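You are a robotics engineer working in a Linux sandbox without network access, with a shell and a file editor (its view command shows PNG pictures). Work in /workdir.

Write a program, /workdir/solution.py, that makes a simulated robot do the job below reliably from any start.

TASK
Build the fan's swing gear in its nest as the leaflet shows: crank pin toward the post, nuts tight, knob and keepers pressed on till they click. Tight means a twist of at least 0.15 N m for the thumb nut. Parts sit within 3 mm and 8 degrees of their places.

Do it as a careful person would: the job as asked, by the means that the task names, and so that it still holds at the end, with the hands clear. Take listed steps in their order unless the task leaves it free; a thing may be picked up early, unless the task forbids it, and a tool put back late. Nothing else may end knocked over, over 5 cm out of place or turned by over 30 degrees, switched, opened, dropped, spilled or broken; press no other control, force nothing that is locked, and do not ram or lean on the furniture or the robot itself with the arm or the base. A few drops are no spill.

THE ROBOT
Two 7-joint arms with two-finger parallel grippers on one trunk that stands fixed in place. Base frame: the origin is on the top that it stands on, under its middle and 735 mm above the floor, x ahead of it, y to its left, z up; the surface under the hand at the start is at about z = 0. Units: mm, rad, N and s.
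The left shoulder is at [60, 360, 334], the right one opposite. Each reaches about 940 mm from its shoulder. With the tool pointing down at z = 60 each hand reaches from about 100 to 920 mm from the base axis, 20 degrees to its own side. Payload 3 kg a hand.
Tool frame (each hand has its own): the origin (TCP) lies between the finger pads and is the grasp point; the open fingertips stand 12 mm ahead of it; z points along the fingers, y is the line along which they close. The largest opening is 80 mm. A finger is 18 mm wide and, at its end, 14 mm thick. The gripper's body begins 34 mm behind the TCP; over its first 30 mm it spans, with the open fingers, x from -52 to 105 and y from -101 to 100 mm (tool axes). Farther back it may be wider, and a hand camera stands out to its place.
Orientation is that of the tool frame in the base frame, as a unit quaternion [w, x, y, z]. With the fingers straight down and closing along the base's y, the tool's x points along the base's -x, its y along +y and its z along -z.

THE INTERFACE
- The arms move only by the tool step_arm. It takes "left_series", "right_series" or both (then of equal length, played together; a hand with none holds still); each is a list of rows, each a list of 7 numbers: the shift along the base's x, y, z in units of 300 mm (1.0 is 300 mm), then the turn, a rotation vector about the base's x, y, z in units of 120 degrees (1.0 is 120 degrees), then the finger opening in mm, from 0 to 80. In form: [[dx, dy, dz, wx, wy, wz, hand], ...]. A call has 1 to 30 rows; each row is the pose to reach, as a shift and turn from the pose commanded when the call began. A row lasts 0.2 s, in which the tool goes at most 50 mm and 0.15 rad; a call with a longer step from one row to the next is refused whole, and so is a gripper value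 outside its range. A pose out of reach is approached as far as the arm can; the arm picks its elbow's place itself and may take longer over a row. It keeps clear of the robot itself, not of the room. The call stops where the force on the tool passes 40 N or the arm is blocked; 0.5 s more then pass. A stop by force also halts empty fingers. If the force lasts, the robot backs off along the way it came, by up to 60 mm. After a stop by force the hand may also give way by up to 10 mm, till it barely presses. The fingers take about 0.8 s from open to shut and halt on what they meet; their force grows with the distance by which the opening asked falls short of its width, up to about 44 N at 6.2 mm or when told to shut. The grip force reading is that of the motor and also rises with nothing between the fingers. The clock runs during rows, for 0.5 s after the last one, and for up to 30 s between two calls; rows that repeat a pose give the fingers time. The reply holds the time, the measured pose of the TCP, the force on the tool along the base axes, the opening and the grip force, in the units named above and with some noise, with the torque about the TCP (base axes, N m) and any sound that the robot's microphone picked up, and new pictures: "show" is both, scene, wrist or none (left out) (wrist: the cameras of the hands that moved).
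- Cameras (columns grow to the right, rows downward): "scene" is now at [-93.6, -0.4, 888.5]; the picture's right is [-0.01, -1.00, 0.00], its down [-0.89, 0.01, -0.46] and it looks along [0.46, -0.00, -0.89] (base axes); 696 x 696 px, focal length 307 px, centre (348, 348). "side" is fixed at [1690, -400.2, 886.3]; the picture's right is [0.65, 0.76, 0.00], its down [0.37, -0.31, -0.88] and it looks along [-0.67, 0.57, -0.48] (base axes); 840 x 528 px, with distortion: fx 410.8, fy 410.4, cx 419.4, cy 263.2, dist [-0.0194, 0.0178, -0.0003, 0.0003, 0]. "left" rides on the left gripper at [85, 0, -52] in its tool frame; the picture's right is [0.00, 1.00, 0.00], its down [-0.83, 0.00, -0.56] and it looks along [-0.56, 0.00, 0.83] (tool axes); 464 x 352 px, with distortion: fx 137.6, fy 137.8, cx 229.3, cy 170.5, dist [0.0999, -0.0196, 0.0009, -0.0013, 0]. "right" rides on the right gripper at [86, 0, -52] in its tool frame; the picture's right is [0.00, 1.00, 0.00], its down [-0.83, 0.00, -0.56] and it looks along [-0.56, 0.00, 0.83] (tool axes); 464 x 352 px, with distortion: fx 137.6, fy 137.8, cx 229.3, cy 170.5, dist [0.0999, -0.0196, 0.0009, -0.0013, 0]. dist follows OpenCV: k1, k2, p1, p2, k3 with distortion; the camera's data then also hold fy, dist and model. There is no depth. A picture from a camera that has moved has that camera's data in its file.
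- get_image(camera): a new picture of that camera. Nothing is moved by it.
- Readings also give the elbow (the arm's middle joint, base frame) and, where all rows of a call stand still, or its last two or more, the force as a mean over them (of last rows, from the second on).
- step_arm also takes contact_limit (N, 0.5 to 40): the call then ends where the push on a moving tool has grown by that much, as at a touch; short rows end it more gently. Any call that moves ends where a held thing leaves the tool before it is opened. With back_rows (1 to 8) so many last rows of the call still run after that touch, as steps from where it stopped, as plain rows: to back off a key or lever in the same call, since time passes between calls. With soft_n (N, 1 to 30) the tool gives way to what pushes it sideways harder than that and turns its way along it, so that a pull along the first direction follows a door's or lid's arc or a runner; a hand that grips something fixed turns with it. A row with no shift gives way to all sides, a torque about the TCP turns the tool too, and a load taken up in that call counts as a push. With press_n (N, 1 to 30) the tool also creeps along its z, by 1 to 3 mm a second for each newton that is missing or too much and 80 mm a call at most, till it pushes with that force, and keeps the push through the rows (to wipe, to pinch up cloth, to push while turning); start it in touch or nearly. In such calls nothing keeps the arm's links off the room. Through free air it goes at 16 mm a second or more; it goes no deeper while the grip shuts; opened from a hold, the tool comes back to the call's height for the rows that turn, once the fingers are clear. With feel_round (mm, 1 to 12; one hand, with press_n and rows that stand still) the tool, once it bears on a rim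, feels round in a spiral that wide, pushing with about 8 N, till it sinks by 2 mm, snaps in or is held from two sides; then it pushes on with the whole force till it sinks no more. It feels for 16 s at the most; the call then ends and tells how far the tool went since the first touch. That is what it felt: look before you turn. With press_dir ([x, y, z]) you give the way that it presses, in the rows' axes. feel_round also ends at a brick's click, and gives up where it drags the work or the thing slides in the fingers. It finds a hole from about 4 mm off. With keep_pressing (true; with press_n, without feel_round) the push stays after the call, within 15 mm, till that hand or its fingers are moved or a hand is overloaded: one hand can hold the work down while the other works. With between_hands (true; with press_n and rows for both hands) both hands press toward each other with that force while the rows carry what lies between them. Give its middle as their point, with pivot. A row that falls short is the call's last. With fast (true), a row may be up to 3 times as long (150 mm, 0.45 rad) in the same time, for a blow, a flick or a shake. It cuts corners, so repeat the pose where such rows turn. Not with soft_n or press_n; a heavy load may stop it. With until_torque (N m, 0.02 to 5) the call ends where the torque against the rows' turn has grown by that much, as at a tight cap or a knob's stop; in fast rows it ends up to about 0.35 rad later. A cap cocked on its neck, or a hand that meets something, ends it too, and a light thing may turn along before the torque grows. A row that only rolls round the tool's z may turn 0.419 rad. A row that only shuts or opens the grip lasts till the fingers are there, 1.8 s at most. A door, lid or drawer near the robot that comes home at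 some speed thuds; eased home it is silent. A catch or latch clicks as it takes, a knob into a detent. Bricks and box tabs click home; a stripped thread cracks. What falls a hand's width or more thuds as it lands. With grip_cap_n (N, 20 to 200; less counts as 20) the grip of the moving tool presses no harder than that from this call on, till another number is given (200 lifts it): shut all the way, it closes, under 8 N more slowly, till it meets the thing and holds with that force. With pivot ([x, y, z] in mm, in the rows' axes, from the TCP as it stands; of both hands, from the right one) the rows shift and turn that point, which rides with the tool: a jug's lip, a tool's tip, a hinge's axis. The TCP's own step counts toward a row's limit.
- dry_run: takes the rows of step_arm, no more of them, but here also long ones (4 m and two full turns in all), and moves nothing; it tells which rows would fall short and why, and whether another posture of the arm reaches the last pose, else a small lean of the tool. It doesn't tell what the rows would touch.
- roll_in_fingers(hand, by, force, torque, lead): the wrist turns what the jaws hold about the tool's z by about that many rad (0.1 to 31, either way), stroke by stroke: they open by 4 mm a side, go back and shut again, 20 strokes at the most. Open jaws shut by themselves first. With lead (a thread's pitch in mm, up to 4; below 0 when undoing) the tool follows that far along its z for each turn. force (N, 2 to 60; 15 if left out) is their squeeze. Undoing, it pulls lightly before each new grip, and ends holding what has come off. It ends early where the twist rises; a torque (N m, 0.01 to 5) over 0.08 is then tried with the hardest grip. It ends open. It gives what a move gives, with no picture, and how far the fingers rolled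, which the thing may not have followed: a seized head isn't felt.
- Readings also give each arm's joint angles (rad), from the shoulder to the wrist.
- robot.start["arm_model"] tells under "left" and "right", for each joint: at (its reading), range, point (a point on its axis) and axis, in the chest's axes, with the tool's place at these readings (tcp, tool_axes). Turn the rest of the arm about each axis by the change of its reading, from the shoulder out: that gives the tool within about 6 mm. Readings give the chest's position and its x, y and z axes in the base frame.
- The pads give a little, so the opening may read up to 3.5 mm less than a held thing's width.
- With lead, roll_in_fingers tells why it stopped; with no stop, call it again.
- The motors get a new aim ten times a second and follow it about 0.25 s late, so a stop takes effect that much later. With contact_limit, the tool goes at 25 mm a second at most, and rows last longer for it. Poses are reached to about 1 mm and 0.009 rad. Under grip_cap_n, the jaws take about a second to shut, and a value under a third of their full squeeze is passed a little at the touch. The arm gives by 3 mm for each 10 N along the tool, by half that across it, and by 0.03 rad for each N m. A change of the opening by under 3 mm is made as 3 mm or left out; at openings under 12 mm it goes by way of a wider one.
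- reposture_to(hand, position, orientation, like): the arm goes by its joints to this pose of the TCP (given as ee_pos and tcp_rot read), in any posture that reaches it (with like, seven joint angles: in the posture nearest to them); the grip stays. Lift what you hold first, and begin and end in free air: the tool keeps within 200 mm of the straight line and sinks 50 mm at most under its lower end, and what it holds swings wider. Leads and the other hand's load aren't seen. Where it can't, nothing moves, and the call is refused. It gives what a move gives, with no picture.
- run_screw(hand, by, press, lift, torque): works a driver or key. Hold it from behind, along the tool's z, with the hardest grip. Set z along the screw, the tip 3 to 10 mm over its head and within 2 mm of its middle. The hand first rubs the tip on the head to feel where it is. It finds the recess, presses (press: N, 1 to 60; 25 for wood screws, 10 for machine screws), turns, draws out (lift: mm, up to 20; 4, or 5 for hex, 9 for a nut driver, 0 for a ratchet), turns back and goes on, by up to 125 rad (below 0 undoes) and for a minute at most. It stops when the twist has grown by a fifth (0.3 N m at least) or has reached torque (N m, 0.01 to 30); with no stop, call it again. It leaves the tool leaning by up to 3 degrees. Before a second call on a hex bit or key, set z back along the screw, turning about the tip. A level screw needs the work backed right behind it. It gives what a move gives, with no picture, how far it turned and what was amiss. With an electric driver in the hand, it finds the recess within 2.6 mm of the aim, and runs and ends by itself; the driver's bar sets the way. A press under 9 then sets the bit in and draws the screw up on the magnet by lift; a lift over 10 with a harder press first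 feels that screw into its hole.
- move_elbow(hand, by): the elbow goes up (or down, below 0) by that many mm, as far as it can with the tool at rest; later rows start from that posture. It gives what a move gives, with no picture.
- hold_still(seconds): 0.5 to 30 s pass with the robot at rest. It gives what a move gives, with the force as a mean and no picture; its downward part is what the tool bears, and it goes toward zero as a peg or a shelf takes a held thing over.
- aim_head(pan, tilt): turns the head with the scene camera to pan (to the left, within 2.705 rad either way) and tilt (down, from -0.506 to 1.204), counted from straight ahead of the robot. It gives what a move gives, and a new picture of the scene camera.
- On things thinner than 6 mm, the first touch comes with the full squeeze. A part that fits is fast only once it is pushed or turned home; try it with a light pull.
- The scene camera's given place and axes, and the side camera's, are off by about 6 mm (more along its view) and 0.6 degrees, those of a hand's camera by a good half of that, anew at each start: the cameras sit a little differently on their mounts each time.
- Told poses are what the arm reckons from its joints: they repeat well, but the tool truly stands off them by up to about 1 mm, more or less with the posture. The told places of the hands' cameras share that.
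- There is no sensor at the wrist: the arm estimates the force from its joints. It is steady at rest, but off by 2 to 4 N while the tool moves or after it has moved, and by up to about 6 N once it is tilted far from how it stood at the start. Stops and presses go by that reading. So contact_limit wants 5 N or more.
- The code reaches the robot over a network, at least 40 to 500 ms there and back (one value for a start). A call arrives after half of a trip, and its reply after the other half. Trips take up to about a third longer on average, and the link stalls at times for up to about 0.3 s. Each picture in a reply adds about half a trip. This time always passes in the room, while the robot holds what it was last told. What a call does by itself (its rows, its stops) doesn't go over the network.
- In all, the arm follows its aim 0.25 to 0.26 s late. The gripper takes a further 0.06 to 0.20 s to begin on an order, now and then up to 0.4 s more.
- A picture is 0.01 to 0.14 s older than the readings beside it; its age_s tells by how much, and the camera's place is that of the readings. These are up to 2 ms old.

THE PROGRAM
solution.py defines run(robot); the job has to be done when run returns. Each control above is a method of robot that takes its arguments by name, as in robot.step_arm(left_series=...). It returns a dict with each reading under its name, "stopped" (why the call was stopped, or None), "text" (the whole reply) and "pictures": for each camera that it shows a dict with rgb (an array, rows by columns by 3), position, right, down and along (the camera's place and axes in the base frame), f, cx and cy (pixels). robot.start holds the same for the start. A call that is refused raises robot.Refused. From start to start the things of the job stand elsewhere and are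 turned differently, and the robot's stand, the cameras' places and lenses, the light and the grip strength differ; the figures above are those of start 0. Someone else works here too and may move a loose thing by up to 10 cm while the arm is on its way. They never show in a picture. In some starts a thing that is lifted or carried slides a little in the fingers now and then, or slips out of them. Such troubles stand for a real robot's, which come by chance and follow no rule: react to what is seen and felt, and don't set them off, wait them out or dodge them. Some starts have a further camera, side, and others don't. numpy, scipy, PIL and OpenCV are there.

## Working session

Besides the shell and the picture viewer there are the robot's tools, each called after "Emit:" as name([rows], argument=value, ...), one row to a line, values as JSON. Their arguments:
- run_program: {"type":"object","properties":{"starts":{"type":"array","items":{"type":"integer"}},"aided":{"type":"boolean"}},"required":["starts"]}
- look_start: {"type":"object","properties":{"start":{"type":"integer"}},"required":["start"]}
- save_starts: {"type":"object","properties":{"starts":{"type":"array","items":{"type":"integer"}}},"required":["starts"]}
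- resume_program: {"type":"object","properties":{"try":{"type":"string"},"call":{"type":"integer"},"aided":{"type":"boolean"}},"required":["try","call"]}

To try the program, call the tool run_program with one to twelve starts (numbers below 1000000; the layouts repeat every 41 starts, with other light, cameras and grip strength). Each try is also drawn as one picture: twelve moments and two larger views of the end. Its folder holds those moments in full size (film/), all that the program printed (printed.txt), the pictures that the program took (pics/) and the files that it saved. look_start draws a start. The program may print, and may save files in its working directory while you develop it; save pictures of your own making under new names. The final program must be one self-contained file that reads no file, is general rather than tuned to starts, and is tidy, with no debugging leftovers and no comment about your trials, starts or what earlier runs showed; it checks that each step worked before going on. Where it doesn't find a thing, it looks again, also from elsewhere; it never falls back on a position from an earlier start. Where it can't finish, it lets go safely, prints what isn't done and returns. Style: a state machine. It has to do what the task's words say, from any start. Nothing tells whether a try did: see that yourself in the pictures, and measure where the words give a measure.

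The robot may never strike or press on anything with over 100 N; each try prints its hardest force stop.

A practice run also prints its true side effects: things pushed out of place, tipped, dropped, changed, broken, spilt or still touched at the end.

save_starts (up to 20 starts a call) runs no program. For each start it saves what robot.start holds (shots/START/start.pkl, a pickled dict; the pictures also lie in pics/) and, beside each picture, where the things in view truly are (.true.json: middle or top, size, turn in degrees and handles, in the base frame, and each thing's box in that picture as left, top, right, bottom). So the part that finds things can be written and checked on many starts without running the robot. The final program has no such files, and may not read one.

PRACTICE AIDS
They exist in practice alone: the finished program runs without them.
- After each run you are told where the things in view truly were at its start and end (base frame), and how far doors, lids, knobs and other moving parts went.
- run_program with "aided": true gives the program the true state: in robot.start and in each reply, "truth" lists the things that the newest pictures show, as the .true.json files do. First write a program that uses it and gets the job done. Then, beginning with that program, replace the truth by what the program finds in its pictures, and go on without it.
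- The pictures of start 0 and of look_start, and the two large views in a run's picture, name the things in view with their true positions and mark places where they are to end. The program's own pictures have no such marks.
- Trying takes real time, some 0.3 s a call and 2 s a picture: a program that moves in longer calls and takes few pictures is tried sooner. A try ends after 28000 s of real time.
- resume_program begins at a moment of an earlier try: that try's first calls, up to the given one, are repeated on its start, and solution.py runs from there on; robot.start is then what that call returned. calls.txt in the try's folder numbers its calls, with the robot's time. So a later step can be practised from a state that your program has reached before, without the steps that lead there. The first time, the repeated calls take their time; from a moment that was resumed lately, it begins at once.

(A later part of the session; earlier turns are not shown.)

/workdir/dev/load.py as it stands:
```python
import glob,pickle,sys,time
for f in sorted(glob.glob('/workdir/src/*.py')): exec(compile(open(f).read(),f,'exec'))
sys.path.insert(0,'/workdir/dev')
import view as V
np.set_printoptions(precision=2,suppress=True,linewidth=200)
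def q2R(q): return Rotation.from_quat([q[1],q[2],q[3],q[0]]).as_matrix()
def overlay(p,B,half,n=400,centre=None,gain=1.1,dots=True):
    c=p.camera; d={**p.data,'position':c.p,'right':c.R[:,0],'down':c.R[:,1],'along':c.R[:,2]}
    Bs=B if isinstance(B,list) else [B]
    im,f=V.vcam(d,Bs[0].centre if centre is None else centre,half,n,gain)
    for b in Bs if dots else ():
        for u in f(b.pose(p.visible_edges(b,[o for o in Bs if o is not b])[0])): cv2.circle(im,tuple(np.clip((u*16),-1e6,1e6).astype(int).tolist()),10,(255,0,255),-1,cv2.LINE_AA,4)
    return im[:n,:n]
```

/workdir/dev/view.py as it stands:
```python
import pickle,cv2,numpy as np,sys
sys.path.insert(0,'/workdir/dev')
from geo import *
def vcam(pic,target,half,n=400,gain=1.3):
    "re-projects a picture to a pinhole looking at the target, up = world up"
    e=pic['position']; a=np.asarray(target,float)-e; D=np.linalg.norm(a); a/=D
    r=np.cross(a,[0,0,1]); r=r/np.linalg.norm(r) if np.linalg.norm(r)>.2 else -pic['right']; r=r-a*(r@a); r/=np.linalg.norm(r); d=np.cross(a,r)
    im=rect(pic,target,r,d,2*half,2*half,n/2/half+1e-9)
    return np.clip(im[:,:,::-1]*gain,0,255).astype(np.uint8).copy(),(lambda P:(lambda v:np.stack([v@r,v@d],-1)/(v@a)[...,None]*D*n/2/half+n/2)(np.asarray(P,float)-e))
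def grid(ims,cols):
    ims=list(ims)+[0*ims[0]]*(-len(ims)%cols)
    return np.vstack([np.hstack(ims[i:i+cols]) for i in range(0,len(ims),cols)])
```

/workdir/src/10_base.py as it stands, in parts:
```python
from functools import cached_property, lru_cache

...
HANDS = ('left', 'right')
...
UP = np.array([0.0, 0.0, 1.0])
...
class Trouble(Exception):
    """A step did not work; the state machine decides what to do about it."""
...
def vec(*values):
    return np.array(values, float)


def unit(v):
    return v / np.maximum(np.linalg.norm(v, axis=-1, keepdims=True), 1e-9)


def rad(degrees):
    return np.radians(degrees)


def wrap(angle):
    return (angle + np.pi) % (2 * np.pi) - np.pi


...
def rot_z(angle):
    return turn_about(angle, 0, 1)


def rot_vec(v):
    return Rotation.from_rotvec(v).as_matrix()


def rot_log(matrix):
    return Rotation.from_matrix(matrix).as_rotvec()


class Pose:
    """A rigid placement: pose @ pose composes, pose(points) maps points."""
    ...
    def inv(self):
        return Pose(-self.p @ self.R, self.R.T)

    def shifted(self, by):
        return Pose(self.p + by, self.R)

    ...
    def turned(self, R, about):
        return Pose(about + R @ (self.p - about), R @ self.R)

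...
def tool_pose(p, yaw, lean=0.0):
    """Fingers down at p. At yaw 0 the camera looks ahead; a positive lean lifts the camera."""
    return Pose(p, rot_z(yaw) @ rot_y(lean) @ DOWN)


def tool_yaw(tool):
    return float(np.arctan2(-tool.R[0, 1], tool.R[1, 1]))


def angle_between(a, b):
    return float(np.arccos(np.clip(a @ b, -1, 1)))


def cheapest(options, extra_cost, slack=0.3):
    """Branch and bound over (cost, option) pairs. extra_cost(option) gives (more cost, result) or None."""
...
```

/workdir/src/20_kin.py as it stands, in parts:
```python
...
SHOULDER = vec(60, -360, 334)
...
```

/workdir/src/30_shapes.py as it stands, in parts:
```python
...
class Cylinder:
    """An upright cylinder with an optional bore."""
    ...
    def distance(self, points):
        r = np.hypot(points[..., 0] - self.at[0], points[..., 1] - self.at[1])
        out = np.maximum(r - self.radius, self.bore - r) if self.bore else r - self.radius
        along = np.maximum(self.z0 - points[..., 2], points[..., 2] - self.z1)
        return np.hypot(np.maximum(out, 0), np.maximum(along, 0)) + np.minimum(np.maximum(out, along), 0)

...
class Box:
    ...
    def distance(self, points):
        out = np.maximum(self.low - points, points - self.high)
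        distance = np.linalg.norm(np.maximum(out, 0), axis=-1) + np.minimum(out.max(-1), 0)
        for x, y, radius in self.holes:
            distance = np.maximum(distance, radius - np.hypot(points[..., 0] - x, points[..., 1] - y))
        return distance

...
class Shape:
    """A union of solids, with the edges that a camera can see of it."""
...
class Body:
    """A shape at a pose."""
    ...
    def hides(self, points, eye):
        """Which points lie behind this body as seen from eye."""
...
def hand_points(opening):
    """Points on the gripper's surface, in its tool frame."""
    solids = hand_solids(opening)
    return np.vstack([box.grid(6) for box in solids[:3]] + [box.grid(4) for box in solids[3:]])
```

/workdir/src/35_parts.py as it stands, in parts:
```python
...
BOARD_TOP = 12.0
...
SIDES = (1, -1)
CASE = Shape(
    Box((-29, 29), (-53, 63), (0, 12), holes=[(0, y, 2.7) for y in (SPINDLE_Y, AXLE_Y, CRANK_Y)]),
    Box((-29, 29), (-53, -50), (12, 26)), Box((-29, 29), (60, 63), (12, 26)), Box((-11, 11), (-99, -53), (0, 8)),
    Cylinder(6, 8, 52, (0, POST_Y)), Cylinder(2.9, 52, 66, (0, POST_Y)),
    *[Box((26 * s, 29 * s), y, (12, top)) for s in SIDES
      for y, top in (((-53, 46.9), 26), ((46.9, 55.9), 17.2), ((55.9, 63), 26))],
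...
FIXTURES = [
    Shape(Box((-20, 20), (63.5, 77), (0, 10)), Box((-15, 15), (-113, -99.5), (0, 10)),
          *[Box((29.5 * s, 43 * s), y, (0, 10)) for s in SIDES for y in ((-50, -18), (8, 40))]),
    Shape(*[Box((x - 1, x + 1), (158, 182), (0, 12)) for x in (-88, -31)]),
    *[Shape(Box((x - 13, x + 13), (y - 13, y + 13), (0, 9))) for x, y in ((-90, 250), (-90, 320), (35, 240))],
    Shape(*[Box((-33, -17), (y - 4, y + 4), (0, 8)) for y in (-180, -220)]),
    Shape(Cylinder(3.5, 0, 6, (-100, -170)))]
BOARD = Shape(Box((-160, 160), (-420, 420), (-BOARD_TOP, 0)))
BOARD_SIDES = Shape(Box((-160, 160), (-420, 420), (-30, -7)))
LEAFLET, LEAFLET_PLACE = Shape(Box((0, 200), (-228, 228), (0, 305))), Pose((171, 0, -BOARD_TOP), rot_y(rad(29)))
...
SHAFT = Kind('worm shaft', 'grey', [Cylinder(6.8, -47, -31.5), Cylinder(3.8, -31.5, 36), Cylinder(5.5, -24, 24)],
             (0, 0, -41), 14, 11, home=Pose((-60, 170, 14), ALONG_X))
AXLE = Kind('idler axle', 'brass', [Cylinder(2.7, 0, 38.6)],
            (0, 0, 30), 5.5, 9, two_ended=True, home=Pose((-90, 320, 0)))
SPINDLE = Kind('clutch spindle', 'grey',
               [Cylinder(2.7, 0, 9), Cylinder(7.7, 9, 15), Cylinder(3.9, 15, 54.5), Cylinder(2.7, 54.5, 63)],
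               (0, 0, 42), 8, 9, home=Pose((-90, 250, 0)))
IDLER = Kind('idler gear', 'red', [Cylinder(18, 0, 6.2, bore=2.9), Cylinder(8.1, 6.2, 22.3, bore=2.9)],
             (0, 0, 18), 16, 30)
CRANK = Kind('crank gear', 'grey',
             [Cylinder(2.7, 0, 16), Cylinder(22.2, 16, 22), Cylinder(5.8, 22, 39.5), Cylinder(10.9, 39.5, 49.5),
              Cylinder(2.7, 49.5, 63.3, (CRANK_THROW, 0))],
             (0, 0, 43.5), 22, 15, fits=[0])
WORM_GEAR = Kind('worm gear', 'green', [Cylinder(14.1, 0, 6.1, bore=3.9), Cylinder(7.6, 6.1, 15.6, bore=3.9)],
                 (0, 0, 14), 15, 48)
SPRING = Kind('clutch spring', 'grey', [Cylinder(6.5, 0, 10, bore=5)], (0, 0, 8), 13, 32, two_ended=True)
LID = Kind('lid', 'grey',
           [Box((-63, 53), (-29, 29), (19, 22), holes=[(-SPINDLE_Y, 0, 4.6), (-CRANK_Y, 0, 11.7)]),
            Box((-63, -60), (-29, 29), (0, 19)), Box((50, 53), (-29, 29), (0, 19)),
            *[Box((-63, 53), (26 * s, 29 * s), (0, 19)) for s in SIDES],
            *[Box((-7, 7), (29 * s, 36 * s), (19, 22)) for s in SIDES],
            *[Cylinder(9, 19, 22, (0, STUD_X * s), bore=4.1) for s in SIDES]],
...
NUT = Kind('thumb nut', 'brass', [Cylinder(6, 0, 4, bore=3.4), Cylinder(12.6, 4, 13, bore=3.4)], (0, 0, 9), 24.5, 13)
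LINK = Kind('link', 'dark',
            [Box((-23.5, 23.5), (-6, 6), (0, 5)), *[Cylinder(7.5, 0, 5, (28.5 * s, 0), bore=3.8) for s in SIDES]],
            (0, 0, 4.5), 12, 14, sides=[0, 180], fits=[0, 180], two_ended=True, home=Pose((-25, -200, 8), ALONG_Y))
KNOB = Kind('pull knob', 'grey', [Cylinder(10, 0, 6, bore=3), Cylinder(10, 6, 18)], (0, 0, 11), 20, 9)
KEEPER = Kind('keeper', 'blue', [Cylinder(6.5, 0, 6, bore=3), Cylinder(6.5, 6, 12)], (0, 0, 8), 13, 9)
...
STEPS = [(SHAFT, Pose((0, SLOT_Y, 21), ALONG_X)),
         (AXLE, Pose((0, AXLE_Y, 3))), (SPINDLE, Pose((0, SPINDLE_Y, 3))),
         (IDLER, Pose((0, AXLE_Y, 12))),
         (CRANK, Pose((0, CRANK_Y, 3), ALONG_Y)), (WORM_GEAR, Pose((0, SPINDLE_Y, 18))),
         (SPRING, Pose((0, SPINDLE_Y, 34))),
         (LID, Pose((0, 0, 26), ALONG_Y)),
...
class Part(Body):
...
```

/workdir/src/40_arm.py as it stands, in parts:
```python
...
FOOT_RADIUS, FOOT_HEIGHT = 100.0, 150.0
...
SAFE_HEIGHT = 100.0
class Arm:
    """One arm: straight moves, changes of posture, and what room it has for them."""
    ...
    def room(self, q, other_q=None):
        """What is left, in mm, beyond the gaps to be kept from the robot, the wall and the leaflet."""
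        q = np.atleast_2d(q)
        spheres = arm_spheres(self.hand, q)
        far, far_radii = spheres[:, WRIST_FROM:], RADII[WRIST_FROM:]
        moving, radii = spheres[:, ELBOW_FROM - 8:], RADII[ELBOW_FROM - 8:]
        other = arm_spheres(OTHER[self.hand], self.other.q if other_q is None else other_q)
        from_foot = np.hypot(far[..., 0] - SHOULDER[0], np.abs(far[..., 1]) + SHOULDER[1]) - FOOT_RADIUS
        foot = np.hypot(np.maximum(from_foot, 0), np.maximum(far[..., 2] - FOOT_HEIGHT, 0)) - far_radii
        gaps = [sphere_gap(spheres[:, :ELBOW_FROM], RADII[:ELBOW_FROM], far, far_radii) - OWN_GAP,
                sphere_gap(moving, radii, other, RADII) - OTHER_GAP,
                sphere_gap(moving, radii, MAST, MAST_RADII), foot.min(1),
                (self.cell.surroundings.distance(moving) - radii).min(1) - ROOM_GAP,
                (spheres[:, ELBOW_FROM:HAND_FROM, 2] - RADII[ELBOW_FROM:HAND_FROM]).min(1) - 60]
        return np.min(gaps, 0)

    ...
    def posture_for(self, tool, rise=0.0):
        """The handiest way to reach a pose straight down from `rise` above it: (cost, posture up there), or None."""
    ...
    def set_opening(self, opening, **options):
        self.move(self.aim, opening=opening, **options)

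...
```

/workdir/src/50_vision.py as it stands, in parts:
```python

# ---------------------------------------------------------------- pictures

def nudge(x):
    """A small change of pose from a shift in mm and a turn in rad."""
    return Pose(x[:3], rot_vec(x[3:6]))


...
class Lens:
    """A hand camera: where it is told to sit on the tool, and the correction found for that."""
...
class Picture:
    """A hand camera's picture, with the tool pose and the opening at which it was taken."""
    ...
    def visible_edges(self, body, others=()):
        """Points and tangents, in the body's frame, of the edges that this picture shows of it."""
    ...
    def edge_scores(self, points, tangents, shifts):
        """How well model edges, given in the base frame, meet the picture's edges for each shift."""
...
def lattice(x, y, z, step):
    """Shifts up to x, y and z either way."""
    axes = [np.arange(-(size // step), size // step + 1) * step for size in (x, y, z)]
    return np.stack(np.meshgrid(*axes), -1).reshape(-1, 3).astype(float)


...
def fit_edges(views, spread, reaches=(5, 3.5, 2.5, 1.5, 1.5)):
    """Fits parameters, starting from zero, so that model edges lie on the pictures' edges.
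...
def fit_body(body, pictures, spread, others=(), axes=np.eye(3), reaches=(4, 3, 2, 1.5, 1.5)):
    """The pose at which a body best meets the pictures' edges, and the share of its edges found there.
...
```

View /tmp/m.png

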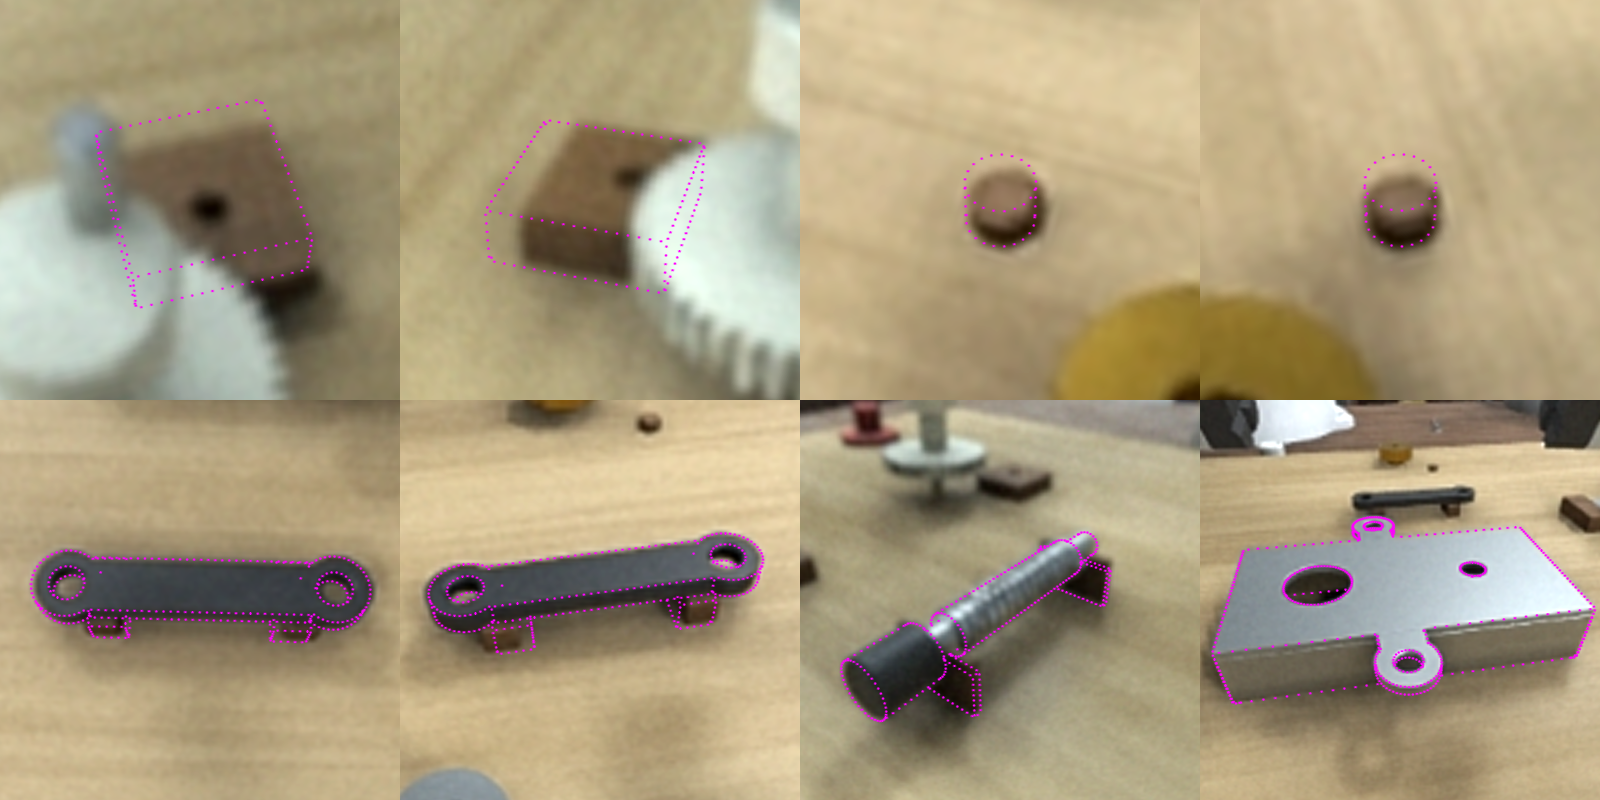

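```bash
cd /workdir; sed -i 's/(-90, 320), (35, 240))/(-90, 320), (30, 240))/; s/Shape(Cylinder(3.5, 0, 6, (-100, -170)))/Shape(Cylinder(3.7, 0, 3.5, (-100, -170)))/; s/Box((-33, -17), (y - 4, y + 4), (0, 8)) for y in (-180, -220)/Box((-32, -18), (y - 4, y + 4), (0, 8)) for y in (-178.5, -221.5)/' src/35_parts.py
cat > src/60_cell.py <<'E'


# ---------------------------------------------------------------- what is where

WALL_Y = -680.0
SIGHT = rad(28)
HANDY_YAW = {'left': rad(-40), 'right': rad(40)}
FEET = [Body(Shape(Cylinder(FOOT_RADIUS - 12, 0, 400)), Pose(SHOULDER * (1, side, 0))) for side in SIDES]


class Cell:
    """The robot and everything known about the table."""

    def __init__(self, robot):
        self.robot, self.reply = robot, robot.start
        self.arms = {hand: Arm(self, hand) for hand in HANDS}
        self.lenses = {hand: Lens(robot.start['pictures'][hand], self.arms[hand].tool) for hand in HANDS}
        self.board = Pose((330, 0, BOARD_TOP))
        self.case = Body(CASE, self.board)
        self.loose, self.fitted = [], []
        self.active = 'left'

    def note(self, reply):
        self.reply = reply
        return reply

    def surroundings(self, points):
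        """The distance to the leaflet and to the wall beside the table."""
        return np.minimum(Body(LEAFLET, self.board @ LEAFLET_PLACE).distance(points), points[..., 1] - WALL_Y)

    def fixtures(self):
        return [Body(shape, self.board) for shape in FIXTURES]

    def things(self, *but):
        return [body for body in (self.case, *self.fixtures(), *self.loose, *self.fitted) if body not in but]

    def ground(self, points):
        """The height of the board or table under some points."""
        on_board = (np.abs(self.board.inv()(points)[..., :2]) < (160, 420)).all(-1)
        return self.board.p[2] - BOARD_TOP * ~on_board

    def crowding(self, tool, opening, bodies):
        """A cost for how near the hand comes to things on its way down to a pose; None if it would touch."""
        points = tool(hand_points(opening))
        points = points[points[:, 2] < SAFE_HEIGHT]
        if not len(points):
            return 0.0
        if min(Body(BOARD, self.board).distance(points).min(), points[:, 2].min() - self.board.p[2] + BOARD_TOP) < 0.8:
            return None
        swept = np.vstack([points + UP * up for up in (0, 5, 10, 16, 23, 31, 40, 50)])
        swept = swept[swept[:, 2] < SAFE_HEIGHT]
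        gaps = vec(*[body.gap(swept, 10) for body in (*bodies, Body(BOARD_SIDES, self.board))])
        return None if gaps.min() < 1.2 else float(1.5 * ((1 - gaps / 10) ** 2).sum())

    def travel(self, hand, posture):
        self.active = hand
        self.arms[hand].travel(posture)

    def photo(self, hand):
        data = self.robot.get_image(camera=hand)['pictures'][hand]
        return Picture(data, self.lenses[hand], self.arms[hand].width)

    def viewpoint(self, hand, point, distance, yaw, slant):
        """A tool pose above the parts from which the camera sees a point at a slant from the vertical."""
        tool = tool_pose((0, 0, 0), yaw, slant - SIGHT)
        sight = tool.R @ vec(-np.sin(SIGHT), 0, np.cos(SIGHT))
        tool = tool.shifted(point - distance * sight - tool(self.lenses[hand].on_tool.p))
        lowest = tool(hand_points(80))[:, 2].min()
        return tool.shifted(sight * max(SAFE_HEIGHT - lowest, 0) / sight[2])

    def look_at(self, point, distance, slant, hands=HANDS, yaw=None, unlike=()):
        """Takes a picture of a point, if possible from another direction than some earlier pictures."""
        others = [body for body in self.things() + FEET if body.distance(point) > 6]
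        options = []
        for hand, heading, tilt in product(hands, rad(np.arange(-180, 180, 15)), rad([0, 15, 30, 45, 55])):
            tool = self.viewpoint(hand, point, distance, heading, tilt)
            eye = tool(self.lenses[hand].on_tool.p)
            cost = 2 * abs(tilt - slant) + (np.linalg.norm(eye - point) - distance) / 60 + 0.3 * (hand != self.active)
            cost += 0.15 * abs(wrap(heading - HANDY_YAW[hand])) if yaw is None else 2 * abs(wrap(heading - yaw))
            cost += sum(4 * max(0, 0.9 - angle_between(unit(eye - point), unit(old.camera.p - point))) for old in unlike)
            options.append((cost, (hand, tool, eye)))

        def reach(option):
            hand, tool, eye = option
            found = self.arms[hand].posture_for(tool)
            if found is not None:
                hidden = any(body.hides(point[None], eye)[0] for body in others)
                return 0.5 * found[0] + 3 * hidden, (hand, found[1])

        found = cheapest(options, reach)
        if found is None:
            raise Trouble(f'no view of {point.round()}')
        hand, posture = found[1]
        self.travel(hand, posture)
        if self.arms[hand].opening < 70:
            self.arms[hand].set_opening(80)
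        return self.photo(hand)

    # -- the case, and the cameras' errors

    def find_case(self, picture):
        """Searches a picture from high above for the case. Returns whether it is there."""
        shifts, found = lattice(130, 220, 0, 3.5), []
        for yaw in rad([-12, -6, 0, 6, 12]):
            case = Body(CASE, Pose(self.board.p, rot_z(yaw)))
            points, tangents = picture.visible_edges(case)
            scores = picture.edge_scores(case.pose(points[::8]), tangents[::8] @ case.pose.R.T, shifts)
            found.append((scores.max(), case.pose.shifted(shifts[scores.argmax()])))
        pose, support = fit_body(Body(CASE, max(found, key=lambda f: f[0])[1]), [picture], (4, 4, 0, 0, 0, 0.06))
        if support > 0.4:
            self.board = self.case.pose = pose
        return support > 0.4

    def calibrate(self, pictures):
        """Finds the case's place and each camera's error from pictures taken all round the case."""
        slopes, shifts, offsets = [], lattice(12, 12, 16, 2), []
        for picture in pictures:
            points, tangents = picture.visible_edges(self.case, self.fixtures())
            points, tangents = self.case.pose(points[::5]), tangents[::5] @ self.case.pose.R.T
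            offsets.append(shifts[picture.edge_scores(points, tangents, shifts).argmax()])
            slopes.append(np.hstack([np.eye(3)] + [-picture.told.R * (picture.lens is lens) for lens in self.lenses.values()]))
        prior = np.diag(1 / vec(10, 10, 0.5, 4, 4, 8, 4, 4, 8))
        x = np.linalg.lstsq(np.vstack(slopes + [prior]), np.concatenate(offsets + [np.zeros(9)]), rcond=None)[0]
        self.board = self.case.pose = self.case.pose.shifted(x[:3])
        for lens, shift in zip(self.lenses.values(), x[3:].reshape(2, 3)):
            lens.error[:3] += shift

        def place(x, picture, index):
            first = 6 + 6 * list(self.lenses.values()).index(picture.lens)
            camera = picture.told.shifted(x[18 + 3 * index:][:3]) @ nudge(picture.lens.error + x[first:first + 6])
            return camera.inv() @ self.case.pose @ nudge(x)

        views = [(picture, *picture.visible_edges(self.case, self.fixtures()), partial(place, picture=picture, index=i))
                 for i, picture in enumerate(pictures)]
        spread = [2, 2, 0.5, 0, 0, 0.02] + [2, 2, 3, 0.007, 0.007, 0.007] * 2 + [0.25] * 3 * len(pictures)
        x, support = fit_edges(views, spread, (3, 2.5, 2, 1.5, 1.5, 1.5))
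        self.board = self.case.pose = self.case.pose @ nudge(x)
        for lens, error in zip(self.lenses.values(), x[6:18].reshape(2, 6)):
            lens.error += error
        return support
E
cat > src/80_plan.py <<'E'


# ---------------------------------------------------------------- choosing a grip

HEADINGS = rad(np.arange(0, 360, 10))
LEANS = rad(np.arange(-180, 180, 10))
DEPTHS = {6.0: 0.0, 8.5: 0.5, 3.0: 0.3}


def wide(kind):
    """The opening with which the fingers come down round a part."""
    return round(min(kind.width + 11, 80))


def loose(kind):
    """The opening with which they let go of it."""
    return round(max(kind.width + 6, 14))


def grasp_of(kind, heading, lean, depth):
    """The tool's pose in a part's frame, with the grip point `depth` ahead of the TCP."""
    tool = tool_pose((0, 0, 0), heading, lean)
    return tool.shifted(kind.grip - depth * tool.axis)


class Plan:
    """How a part is to be picked and where it goes: to its seat, or down on the board for a new grip."""

    def __init__(self, hand, grasp, pick_posture, goal, place_posture, to_seat):
        self.hand, self.grasp, self.goal, self.to_seat = hand, grasp, goal, to_seat
        self.pick_posture, self.place_posture = pick_posture, place_posture


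class Planner:
    """Searches the hands, and the ways to grip a part, for the move with the most room."""

    def __init__(self, cell, part, shunned):
        self.cell, self.part, self.kind, self.shunned = cell, part, part.kind, shunned
        self.others = cell.things(part)

    def access(self, hand, grasp, pose, opening, bodies):
        """The cost of having the hand on a part at a pose, and the posture above it; None if it cannot be."""
        tool = pose @ grasp
        crowding = self.cell.crowding(tool, opening, bodies)
        if crowding is None:
            return None
        lowest = min(tool(hand_points(opening))[:, 2].min(), Part(self.kind, pose).points[:, 2].min())
        found = self.cell.arms[hand].posture_for(tool, SAFE_HEIGHT - lowest)
        if found is None:
            return None
        tried = sum(hand == old_hand and np.linalg.norm(tool.p - old.p) < 30
                    and np.linalg.norm(rot_log(tool.R @ old.R.T)) < 0.5 for old_hand, old in self.shunned)
        return crowding + 0.5 * found[0] + 1.5 * tried, found[1]

    def attitude(self, hand, tool):
        """A first guess at how awkward a tool pose is, or None for one that is out of the question."""
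        slant, roll = angle_between(tool.axis, -UP), abs(tool.R[2, 1])
        if slant > rad(66) or roll > 0.5:
            return None
        return 2.2 * slant + 3 * roll + 0.15 * abs(wrap(tool_yaw(tool) - HANDY_YAW[hand]))

    def search(self, goals, leans, to_seat):
        """The best plan. goals(grasp) lists (cost, pose of the part) for a grasp."""
        kind, options = self.kind, []
        for hand, heading, lean, depth in product(HANDS, HEADINGS if kind.sides is None else rad(kind.sides), leans, DEPTHS):
            cost = self.attitude(hand, self.part.pose @ grasp_of(kind, heading, lean, depth))
            if cost is not None:
                options.append((cost + DEPTHS[depth] + 0.1 * (hand != self.cell.active), (hand, heading, lean, depth)))

        @lru_cache(None)
        def ends(hand, heading, lean, depth):
            grasp = grasp_of(kind, heading, lean, depth)
            costs = [(cost, self.attitude(hand, pose @ grasp), pose) for cost, pose in goals(grasp)]
            return [(cost + attitude, pose) for cost, attitude, pose in costs if attitude is not None]

        @lru_cache(None)
        def best_end(hand, *how):
            def reach(pose):
                found = self.access(hand, grasp_of(kind, *how), pose, loose(kind), self.others)
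                return found and (found[0], (pose, found[1]))
            return cheapest(ends(hand, *how), reach)

        def at_end(option):
            """A round part goes down the same way from whichever side it was gripped."""
            return (option[0], 0.0, *option[2:]) if kind.fits is None else option

        def complete(option):
            hand, grasp = option[0], grasp_of(kind, *option[1:])
            start = self.access(hand, grasp, self.part.pose, wide(kind), self.others + [self.part])
            end = start and best_end(*at_end(option))
            if end:
                goal = end[1][0] @ grasp_of(kind, *at_end(option)[1:]) @ grasp.inv()
                return start[0] + end[0] - least(option), Plan(hand, grasp, start[1], goal, end[1][1], to_seat)

        def least(option):
            return min((cost for cost, _ in ends(*at_end(option))), default=np.inf)

        return cheapest([(cost + least(option), option) for cost, option in options if least(option) < np.inf], complete)

    def to_seat(self, seat):
        turns = HEADINGS if self.kind.fits is None else rad(self.kind.fits)
        goals = [(0.0, seat @ Pose(R=rot_z(turn))) for turn in turns]
        return self.search(lambda grasp: goals, [0.0] if self.kind is NUT else LEANS, True)

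    def to_spot(self, spot):
        """A plan to put the part down at a spot, as nearly upright as the hand allows."""
        def goals(grasp):
            found = []
            for lean in rad(np.arange(-40, 61, 10)):
                tool = tool_pose((0, 0, 0), 0, lean)
                part = Part(self.kind, tool @ grasp.inv())
                bottom = part.points[:, 2].min()
                drop = max(bottom - tool(hand_points(loose(self.kind)))[:, 2].min() + 1.2, 0)
                pose = part.pose.shifted(spot - part.centre * (1, 1, 0) + UP * (drop - bottom))
                if drop < 4:
                    cost = 7 * angle_between(pose.axis, UP) + 0.5 * drop
                    found += [(cost, pose.turned(rot_z(turn), spot)) for turn in HEADINGS[::3]]
            return found
        return self.search(goals, LEANS, False)
E
sed -i 's/^from functools import cached_property, lru_cache/from functools import cached_property, lru_cache, partial\nfrom itertools import product/' src/10_base.py
sed -i 's/self.cell.surroundings.distance(moving)/self.cell.surroundings(moving)/' src/40_arm.py
cat > /tmp/a.py <<'E'
exec(open('dev/load.py').read())
S=pickle.load(open('shots/1/start.pkl','rb'))
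class R: start=S
c=Cell(R); c.board=c.case.pose=Pose((360,-50,12))
def P(k,x,y,z,yaw=0): return Part(k,Pose((x,y,z),rot_z(rad(yaw))))
parts=[Part(k,c.board@k.home) for k in (SHAFT,AXLE,SPINDLE)]+[P(IDLER,405,319,12),P(CRANK,361,212,12,-36),P(WORM_GEAR,499,28,12),P(SPRING,101,-177,0),P(LID,430,-280,12,-90),P(NUT,238,-245,12),Part(NUT,Pose((201,-479,9.5),rot_vec(vec(rad(33),0,0)))@Pose((0,0,-6.5))),Part(LINK,c.board@LINK.home),P(KNOB,189,-345,0),P(KEEPER,363,-436,12),P(KEEPER,416,-363,12)]
c.loose=list(parts)
def d(t): return f'{t.p} yaw {np.degrees(tool_yaw(t)):.0f} lean {np.degrees(np.arcsin(t.R[2,0])):.0f}'
for p,(k,seat) in zip(parts,STEPS):
    t=time.time(); pl=Planner(c,p,[]); f=pl.to_seat(c.board@seat)
    if not f: print('no direct',time.time()-t); f=pl.to_spot(c.board((-90,-110,0)))
    print(k.name,'%.1fs'%(time.time()-t),f and ('%.2f'%f[0],f[1].hand,d(p.pose@f[1].grasp),d(f[1].goal@f[1].grasp),f[1].goal.axis))
    if f: print('     ',f[1].pick_posture,f[1].place_posture)
    c.loose.remove(p); p.pose=c.board@seat; c.fitted.append(p)
E
python3 /tmp/a.py
```

```text
worm shaft 5.9s ('3.81', 'right', '[259.   118.52  34.37] yaw 0 lean -0', '[319.    1.4  41.5] yaw -0 lean -0', array([1., 0., 0.]))
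      [ 1.37  0.26 -0.17  2.43  0.35  0.3   0.88] [ 1.01  0.13 -0.06  2.59  0.02  0.43  0.94]
idler axle 1.0s ('0.68', 'right', '[270. 270.  48.] yaw 40 lean 0', '[360. -44.  51.] yaw 40 lean 0', array([0., 0., 1.]))
      [ 1.19  0.59  0.07  1.76 -0.05  0.8   0.58] [ 0.81  0.05 -0.    2.62  0.    0.48  0.11]
clutch spindle 0.5s ('0.44', 'right', '[270. 200.  60.] yaw 40 lean 0', '[360. -18.  63.] yaw 50 lean 0', array([0., 0., 1.]))
      [ 1.22  0.4  -0.    2.04  0.    0.71  0.51] [ 0.9   0.06 -0.05  2.55  0.01  0.53 -0.03]
idler gear 25.6s ('2.15', 'left', '[405. 319.  36.] yaw -50 lean 0', '[360. -44.  48.] yaw -40 lean 0', array([0., 0., 1.]))
      [-0.71 -0.19  0.92  2.88  0.39  0.41 -1.03] [ 0.87  0.23  0.06  2.39 -0.03  0.52  0.25]
crank gear 1.0s ('0.64', 'right', '[361.  212.   61.5] yaw 114 lean 0', '[360.  -74.   64.5] yaw 60 lean 0', array([0., 0., 1.]))
      [ 1.13  0.52 -0.04  1.84  0.03  0.79 -0.92] [ 0.77 -0.04 -0.01  2.68 -0.    0.5  -0.29]
worm gear 23.0s ('4.30', 'left', '[497.52  28.    34.37] yaw -0 lean -10', '[360.   -16.52  52.37] yaw -90 lean -10', array([-0.,  0.,  1.]))
      [ 0.52  0.31  0.12  2.31 -0.36  0.4   0.96] [ 1.12  0.17 -0.2   2.53  0.44  0.33 -1.05]
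clutch spring 7.4s ('1.99', 'left', '[ 101. -177.   14.] yaw -80 lean 0', '[360. -18.  60.] yaw -80 lean 0', array([0., 0., 1.]))
      [ 1.01  0.37  0.47  2.26 -0.31  0.57  0.31] [ 0.96  0.21 -0.06  2.46  0.03  0.47 -0.51]
lid 0.3s ('1.27', 'left', '[ 430. -257.   31.] yaw -90 lean 0', '[360. -27.  57.] yaw -90 lean 0', array([0., 0., 1.]))
      [ 1.01  0.78  0.02  1.47 -0.02  0.89 -0.53] [ 0.96  0.21 -0.05  2.44  0.02  0.49 -0.68]
thumb nut 1.9s ('1.03', 'left', '[ 238. -245.   27.] yaw -0 lean 0', '[401. -50.  75.] yaw -0 lean 0', array([0., 0., 1.]))
      [ 1.24  0.54  0.04  1.91 -0.03  0.7   1.31] [ 0.81  0.32  0.06  2.28 -0.04  0.54  0.9 ]
no direct 0.21468162536621094
thumb nut 2.7s None
link 0.6s ('1.49', 'left', '[ 335. -250.   33.] yaw -90 lean 0', '[ 360.  -109.5   77.3] yaw -90 lean 0', array([0., 0., 1.]))
      [ 1.18  0.64 -0.04  1.73  0.03  0.77 -0.44] [ 1.07  0.37 -0.07  2.2   0.05  0.57 -0.6 ]
no direct 1.9724938869476318
pull knob 4.2s None
keeper 5.5s ('2.37', 'right', '[ 364.13 -435.05   28.37] yaw 40 lean 10', '[360.95 -79.87  85.67] yaw 50 lean 10', array([-0.,  0.,  1.]))
      [-0.43 -0.16  0.23  2.92 -0.21  0.49 -0.71] [ 0.6   0.1   0.15  2.57 -0.06  0.64 -0.07]
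keeper 2.9s ('1.43', 'right', '[ 416. -363.   26.] yaw 40 lean 0', '[ 360.  -138.    83.3] yaw 90 lean 0', array([0., 0., 1.]))
      [-0.51 -0.08  0.53  2.86  0.11  0.35 -0.79] [ 0.61 -0.03  0.03  2.81  0.    0.36 -0.94]
```

```bash
cd /workdir; sed -n '/^def run/,$p' runs/006_start1/solution.py | head -70; head -c 3000 runs/006_start1/printed.txt; python3 - <<'E'
import pickle
d=pickle.load(open('/workdir/runs/006_start1/dry.pkl','rb')); print(type(d),len(d)); print(d[0] if isinstance(d,list) else list(d)[:5])
E
```

```text
def run(robot):
    import re
    b=Bot(robot); h='left'
    # fine positioning
    T=tool_pose((380,50,150),0); b.go(h,T)
    print('fine',b.tool(h).p-T.p)
    for d in ((0,0,0),(0,0,0),(.3,0,0),(.3,0,0),(.3,0,0),(0,.3,0),(0,.3,0),(-.3,0,0),(-.3,0,0),(0,0,-.3),(0,0,-.3),(0,0,-10),(0,0,-10),(0,0,-10),(0,0,30)):
        T=T.shifted(d); b.go(h,T,step=3); print(d,b.tool(h).p-T.p,rot_log(b.tool(h).R@T.R.T)*1000,b.last['left_ft_force'])
    # support function of the hand against the bare table
    for lean in (0,30,45,60,75,-20,-35):
        T=tool_pose((640,400,110),rad(0),rad(lean)) if lean<50 else tool_pose((560,400,110),0,rad(lean))
        if lean>=50: T=tool_pose((150,140,110),rad(-90),rad(lean))
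        b.go(h,b.tool(h).raised(60))
        if not b.rep(h,T.raised(60)): continue
        b.go(h,T,g=30); r=b.go(h,T.raised(-115),step=5,contact_limit=7)
        print('lean',lean,b.tool(h).p,r['stopped'],r['left_ft_force'],r['text'][r['text'].find('left_elbow'):r['text'].find('right_ee')])
        b.go(h,T)
    b.go(h,b.tool(h).raised(80))
    # hand against the other arm's foot and the mast
    b.rep('right',tool_pose((450,-400,500),0))
    out=[]
    for yaw,lean in ((0,0),(90,0),(180,0),(-90,0),(0,30),(45,30),(90,30)):
        T=tool_pose((270,-250,60),rad(yaw),rad(lean))
        if not b.rep(h,T.raised(90)): continue
        for goal in ((60,-360,20),(60,-360,100),(120,-420,20),(0,-250,20),(0,0,30),(0,0,150)):
            G=Pose(goal,T.R); d=G.p-b.cmd[h].p
            mid=Pose((250,-200,goal[2]),T.R) if goal[1]>-300 else Pose((250,-290,goal[2]),T.R)
            rows=b.rows(h,mid,1000)+b.rows(h,G,1000); t=robot.dry_run(left_series=rows)['text']
            out.append((b.q(h),mid.p,G.p,T.R,t))
    pickle.dump(out,open('dry.pkl','wb'))
    b.rep(h,tool_pose((400,20,250),0)); b.go(h,g=30,hold=4)
    R=tool_pose((370,-40,330),rad(90),rad(-56)); 
    b.rep('right',tool_pose((400,-120,240),rad(90),rad(-30))); b.shot('right','hand')
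    for yaw in (30,-45,-90,-150):
        b.rep(h,tool_pose((400,60,180),rad(yaw))); b.shot('right','hand')
    b.save()
fine [-0.1  0.2 -0.3]
(0, 0, 0) [ 0.   0.2 -0.3] [0. 0. 0.] [-1.8, -0.9, 2.0]
(0, 0, 0) [ 0.   0.2 -0.3] [0. 0. 0.] [-1.7, -0.9, 1.9]
(0.3, 0, 0) [-0.3  0.2 -0.3] [0. 0. 0.] [-1.8, -1.0, 2.0]
(0.3, 0, 0) [ 0.5 -0.1 -0.3] [0. 0. 0.] [-2.8, -0.4, 2.5]
(0.3, 0, 0) [ 0.2 -0.1 -0.2] [0. 0. 0.] [-2.8, -0.4, 2.6]
(0, 0.3, 0) [ 0.2 -0.4 -0.2] [0. 0. 0.] [-2.8, -0.4, 2.6]
(0, 0.3, 0) [ 0.2  0.1 -0.3] [0. 0. 0.] [-2.8, -0.2, 2.6]
(-0.3, 0, 0) [ 0.4  0.1 -0.3] [0. 0. 0.] [-2.8, -0.2, 2.7]
(-0.3, 0, 0) [-0.2  0.2 -0.4] [0. 0. 0.] [-2.4, -0.5, 2.0]
(0, 0, -0.3) [-0.2  0.2 -0.1] [0. 0. 0.] [-2.5, -0.5, 1.9]
(0, 0, -0.3) [-0.2  0.2  0.2] [0. 0. 0.] [-2.6, -0.6, 2.0]
(0, 0, -10) [ 0.1  0.5 -0.2] [0. 0. 0.] [-0.5, -1.1, 2.2]
(0, 0, -10) [-0.1  0.3 -0.3] [0. 0. 0.] [-1.8, 0.1, 1.9]
(0, 0, -10) [ 0.1  0.2 -0.6] [0. 0. 0.] [0.2, -1.1, 1.6]
(0, 0, 30) [0.4 0.  0.1] [0. 0. 0.] [-0.8, -1.2, 1.7]
lean 0 [639.7 399.5  12.2] stopped in row 22 (left hand): the force on the tool changed by as much as was asked; the commanded pose now lies on the row's line, as far along as the tool got [-0.3, -0.5, 0.2] left_elbow: [318.1, 371.0, 534.0]

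lean 30 [640.  400.2  15. ] stopped in row 21 (left hand): the force on the tool changed by as much as was asked; the commanded pose now lies on the row's line, as far along as the tool got [-1.3, -0.3, 3.9] left_elbow: [353.8, 376.0, 475.1]

lean 45 [640.3 400.1  15. ] stopped in row 21 (left hand): the force on the tool changed by as much as was asked; the commanded pose now lies on the row's line, as far along as the tool got [-2.3, 1.1, 4.4] left_elbow: [377.8, 376.0, 408.1]

lean 60 [149.9 140.   22.4] stopped in row 19 (left hand): the force on the tool changed by as much as was asked; the commanded pose now lies on the row's line, as far along as the tool got [0.2, 0.3, 0.6] left_elbow: [74.3, 131.9, 568.0]

lean 75 [149.7 140.1  38.3] stopped in row 16 (left hand): the force on the tool changed by as much as was asked; the commanded pose now lies on the row's line, as far along as the tool got [2.2, -0.3, 1.2] left_elbow: [123.9, 114.1, 538.9]

lean -20 [640.2 400.2  14.5] stopped in row 21 (left hand): the force on the tool changed by as much as was asked; the commanded pose now lies on the row's line, as far along as the tool got [-0.9, -1.8, 2.0] left_elbow: [318.0, 385.0, 532.9]

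lean -35 [640.  400.   15.2] stopped in row 21 (left hand): the force on the tool passed its limit at 40 N (the readings are from after the stop); the commanded pose is now the measured one [0.8, -1.5, 1.0] left_elbow: [336.0, 373.9, 509.0]

<class 'list'> 42
(array([ 0.211,  0.325,  0.051,  2.271, -0.253,  0.117,  0.525]), array([ 250., -290.,   20.]), array([  60., -360.,   20.]), array([[-1.,  0.,  0.],
       [ 0.,  1.,  0.],
       [ 0.,  0., -1.]]), 'every row is in reach')
```

```bash
cd /workdir; python3 - <<'E'
import pickle,numpy as np
d=pickle.load(open('/workdir/runs/006_start1/dry.pkl','rb'))
for q,m,g,R,t in d[:14]: print(g,R[:,0].round(1),R[:,2].round(1),t[:260])
E
sed -n '/^def run/,$p' runs/004_start0/solution.py | head -60; head -c 2500 runs/004_start0/printed.txt;  head -c 2500 runs/005_start1/printed.txt
```

```text
[  60. -360.   20.] [-1.  0.  0.] [ 0.  0. -1.] every row is in reach
[  60. -360.  100.] [-1.  0.  0.] [ 0.  0. -1.] every row is in reach
[ 120. -420.   20.] [-1.  0.  0.] [ 0.  0. -1.] every row is in reach
[   0. -250.   20.] [-1.  0.  0.] [ 0.  0. -1.] every row is in reach
[ 0.  0. 30.] [-1.  0.  0.] [ 0.  0. -1.] every row is in reach
[  0.   0. 150.] [-1.  0.  0.] [ 0.  0. -1.] every row is in reach
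[  60. -360.   20.] [-0. -1.  0.] [ 0.  0. -1.] left hand would fall short: row 2 (row 2: the arm would meet the robot's body; short by 202.0 mm and 0.0 rad; no clear posture reaches the last pose from here)
[  60. -360.  100.] [-0. -1.  0.] [ 0.  0. -1.] left hand would fall short: row 1, 2 (row 1: the arm would meet the other arm; short by 10.0 mm and 0.0 rad; no clear posture reaches the last pose from here)
[ 120. -420.   20.] [-0. -1.  0.] [ 0.  0. -1.] left hand would fall short: row 2 (row 2: the arm would meet the robot's body; short by 184.0 mm and 0.0 rad; no clear posture reaches the last pose from here)
[   0. -250.   20.] [-0. -1.  0.] [ 0.  0. -1.] left hand would fall short: row 2 (row 2: the arm would meet the robot's body; short by 174.0 mm and 0.0 rad; no clear posture reaches the last pose from here)
[ 0.  0. 30.] [-0. -1.  0.] [ 0.  0. -1.] left hand would fall short: row 2 (row 2: the arm would meet the robot's body; short by 87.0 mm and 0.0 rad; no clear posture reaches the last pose from here)
[  0.   0. 150.] [-0. -1.  0.] [ 0.  0. -1.] left hand would fall short: row 2 (row 2: the arm would meet the robot's body; short by 76.0 mm and 0.0 rad; no clear posture reaches the last pose from here)
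[  60. -360.   20.] [ 1. -0.  0.] [ 0.  0. -1.] left hand would fall short: row 2 (row 2: the arm would meet the robot's body; short by 158.0 mm and 0.0 rad; no clear posture reaches the last pose from here)
[  60. -360.  100.] [ 1. -0.  0.] [ 0.  0. -1.] left hand would fall short: row 2 (row 2: the arm would meet the robot's body; short by 162.0 mm and 0.0 rad; no clear posture reaches the last pose from here)
def run(robot):
    np.set_printoptions(precision=2,suppress=True)
    b=Bot(robot)
    def dry(h,p,R):
        p0,R0=b.cmd[h]; w=Rot.from_matrix(R@R0.T).as_rotvec()
        r=robot.dry_run(**{h+'_series':[[float(v) for v in [*((np.array(p)-p0)/300),*(w/np.radians(120)),80]]]})
        return r
    t=time.time()
    r=dry('left',[270,370,60],DOWN); print({k:v for k,v in r.items() if k!='pictures'})
    for p in ([270,300,60],[220,420,45],[200,380,15]):
        for yaw in (0,90,180):
            print(p,yaw,dry('left',p,Rz(yaw)@DOWN)['text'])
    print('t',time.time()-t)
    def rep(h,p,R,q):
        try:
            t0=b.last['time_s']
            b.last=robot.reposture_to(hand=h,position=[float(v) for v in p],orientation=R2q(R),like=[float(v) for v in q])
            print('rep',p,np.array(q),'->',b.last[h+'_joint angles'],b.pos(h),b.last['stopped'],b.last['time_s']-t0); b.sync(h); return True
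        except robot.Refused as e: print('refused',p,np.array(q),e); return False
    # hand portraits
    b.go('left',[400,120,250]); 
    R=Rz(90)@Ry(-56)@DOWN
    b.go('right',[400,-150,330],R,hold=1); b.shot('right','hand')
    b.go('left',[400,120,250],Rz(-90)@DOWN,hold=1); b.shot('right','hand')
    b.go('left',[400,120,250],Rz(-90)@DOWN,g=10,hold=5); b.shot('right','hand'); b.shot('left','closed')
    b.go('left',[400,120,250],DOWN,g=10,hold=1); b.shot('right','hand')
    b.go('left',[400,250,250],DOWN,g=80)
    b.go('right',[450,-300,300],DOWN)
    for p,yaw in (([270,370,150],180),([220,420,150],200),([200,380,150],180),([185,400,150],200),([185,400,60],200)):
        R=Rz(yaw)@DOWN
        Q=ik('left',p,R); 
        if not len(Q): print('noik',p); continue
        q=Q[np.argmin(Q[:,3]*3+0.3*np.abs(Q[:,2])+0.3*np.abs(Q[:,0]))]
        if rep('left',p,R,q):
            print(b.last['text'].split('left_elbow')[1][:300])
            b.shot('scene','flip')
            print(dry('left',[p[0],p[1],10],R)['text'])
    print('t',time.time()-t)
    b.save()
{'stopped': None, 'text': 'left hand would fall short: row 1 (row 1: joint 4 at its end (1 is at the shoulder); short by 57.0 mm and 0.0 rad; no clear posture reaches the last pose from here; it does with the tool turned by [-0.262, 0.0, 0.0] rad about the base axes)', 'left hand would fall short': 'row 1 (row 1: joint 4 at its end (1 is at the shoulder); short by 57.0 mm and 0.0 rad; no clear posture reaches the last pose from here; it does with the tool turned by [-0.262, 0.0, 0.0] rad about the base axes)'}
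[270, 300, 60] 0 left hand would fall short: row 1 (row 1: joint 4 at its end (1 is at the shoulder); short by 41.0 mm and 0.0 rad; another posture of the arm reaches the last pose)
[270, 300, 60] 90 left hand would fall short: row 1 (row 1: joint 4 at its end (1 is at the shoulder); short by 39.0 mm and 0.14 rad; another posture of the arm reaches the last pose)
[270, 300, 60] 180 left hand would fall short: row 1 (row 1: joint 4, 7 at its end (1 is at the shoulder); short by 58.0 mm and 0.419 rad; another posture of the arm reaches the last pose)
[220, 420, 45] 0 left hand would fall short: row 1 (row 1: joint 4 at its end (1 is at the shoulder); short by 127.0 mm and 0.0 rad; no clear posture reaches the last pose from here; it does with the tool turned by [-0.524, 0.0, 0.0] rad about the base axes)
[220, 420, 45] 90 left hand would fall short: row 1 (row 1: joint 4 at its end (1 is at the shoulder); short by 127.0 mm and 0.384 rad; no clear posture reaches the last pose from here; it does with the tool turned by [-0.367, 0.367, 0.0] rad about the base axes)
[220, 420, 45] 180 left hand would fall short: row 1 (row 1: the arm would meet the robot's body; short by 127.0 mm and 0.785 rad; another posture of the arm reaches the last pose)
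[200, 380, 15] 0 left hand would fall short: row 1 (row 1: joint 4 at its end (1 is at the shoulder); short by 146.0 mm and 0.0 rad; no clear posture reaches the last pose from here)
[200, 380, 15] 90 left hand would fall short: row 1 (row 1: the arm would meet the robot's body; short by 149.0 mm and 0.454 rad; no clear posture reaches the last pose from here)
[200, 380, 15] 180 left hand would fall short: row 1 (row 1: the arm would meet the robot's body; short by 147.0 mm and 0.855 rad; no clear posture reaches the last pose from here; it does with the tool turned by [0.0, 0.262, 0.0] rad about the base axes)
t 3.826158046722412
STOP stopped in row 15 (right hand): the arm was blocked (forearm on something outsideleft 0 0 rho 259 [-0.38 -1.18  1.55  3.03  1.5   1.18 -0.87] row 8: joint 4 at its end (1 is at the shou [(40.2, 'l2', 'l6'), (79.5, 'l2', 'l5a')] [(-32.3, 'l2', 'l5b'), (-7.2, 'l2', 'l6')]
left 0 30 rho 160 [-0.4  -0.97  1.45  3.03  0.97  1.36 -0.72]  [(28.1, 'l1', 'cam'), (43.0, 'l2', 'l6')] [(-0.8, 'l2', 'l5b'), (11.7, 'l2', 'l6')]
left 90 0 rho 258 [-0.38 -1.36  1.6   3.03  1.57  1.35  0.7 ] row 2: joint 4 at its end (1 is at the shou [(40.2, 'l2', 'l6'), (79.5, 'l2', 'l5a')] [(-32.8, 'l2', 'l5b'), (-7.5, 'l2', 'l6')]
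refused [281.17 205.13 110.  ] [ 1.65 -1.14 -1.55  3.   -1.48  1.15 -0.69] it found no way there; nothing moved [(-21.0, 'l2', 'l5b'), (2.2, 'l2', 'l6')] [(50.8, 'l2', 'l6'), (85.9, 'l2', 'l5a')]
left 180 0 rho 195 [-1.    0.26  1.85  2.9   2.45 -0.4   0.9 ] row 8: the arm would meet the robot's body; [(30.1, 'l2', 'l7'), (76.7, 'l1', 'box')] [(30.1, 'l2', 'l7'), (62.5, 'l2', 'l5b')]
left 0 0 rho 197 [-0.98  0.21  1.8   2.87  2.56 -0.38 -2.38] row 8: the arm would meet the robot's body; [(22.4, 'l1', 'cam'), (32.5, 'l2', 'l7')] [(22.4, 'l1', 'cam'), (32.5, 'l2', 'l7')]
left 0 0 rho 193 [ 2.39  0.1  -1.89  2.84 -2.85 -0.35 -3.53] row 9: the arm would meet the robot's body; [(19.2, 'l1', 'cam'), (30.5, 'l2', 'l7')] [(19.2, 'l1', 'cam'), (30.5, 'l2', 'l7')]
left 0 0 rho 258 [-0.38 -1.36  1.6   3.03  1.57  1.35 -0.88] row 2: joint 4 at its end (1 is at the shou [(40.2, 'l2', 'l6'), (79.5, 'l2', 'l5a')] [(-32.8, 'l2', 'l5b'), (-7.5, 'l2', 'l6')]
refused [281.17 205.13 110.  ] [ 1.65 -1.03 -1.52  3.   -1.44  1.05  0.87] it found no way there; nothing moved [(-20.5, 'l2', 'l5b'), (2.2, 'l2', 'l6')] [(50.1, 'l2', 'l6'), (85.5, 'l2', 'l5a')]
right 0 0 rho 259 [-0.38 -1.19  1.55  3.03  1.51  1.19 -0.87] row 8: joint 4 at its end (1 is at the shou [(40.5, 'l2', 'l6'), (79.7, 'l2', 'l5a')] [(-32.0, 'l2', 'l5b'), (-7.0, 'l2', 'l6')]
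right 0 30 rho 159 [-0.4  -0.99  1.46  3.03  0.98  1.37 -0.72]  [(27.6, 'l1', 'cam'), (42.5, 'l2', 'l6')] [(-2.2, 'l2', 'l5b'), (10.7, 'l2', 'l6')]
right 90 0 rho 258 [-0.38 -1.36  1.59  3.03  1.57  1.35  0.69] row 2: joint 4 at its end (1 is at the shou [(40.2, 'l2', 'l6'), (79.5, 'l2', 'l5a')] [(-32.8, 'l2', 'l5b'), (-7.5, 'l2', 'l6')]
refused [ 281.17 -205.13  110.  ] [ 1.65 -1.14 -1.55  3.   -1.48  1.15 -0.69] it found no way there; nothing moved [(-21.0, 'l2', 'l5b'), (2.2, 'l2', 'l6')] [(50.8, 'l2', 'l6'), (85.9, 'l2', 'l5a')]
right 180 0 rho 194 [-0.98  0.27  1.84  2.9   2.44 -0.41  0.92] row 9: the arm would meet t
```

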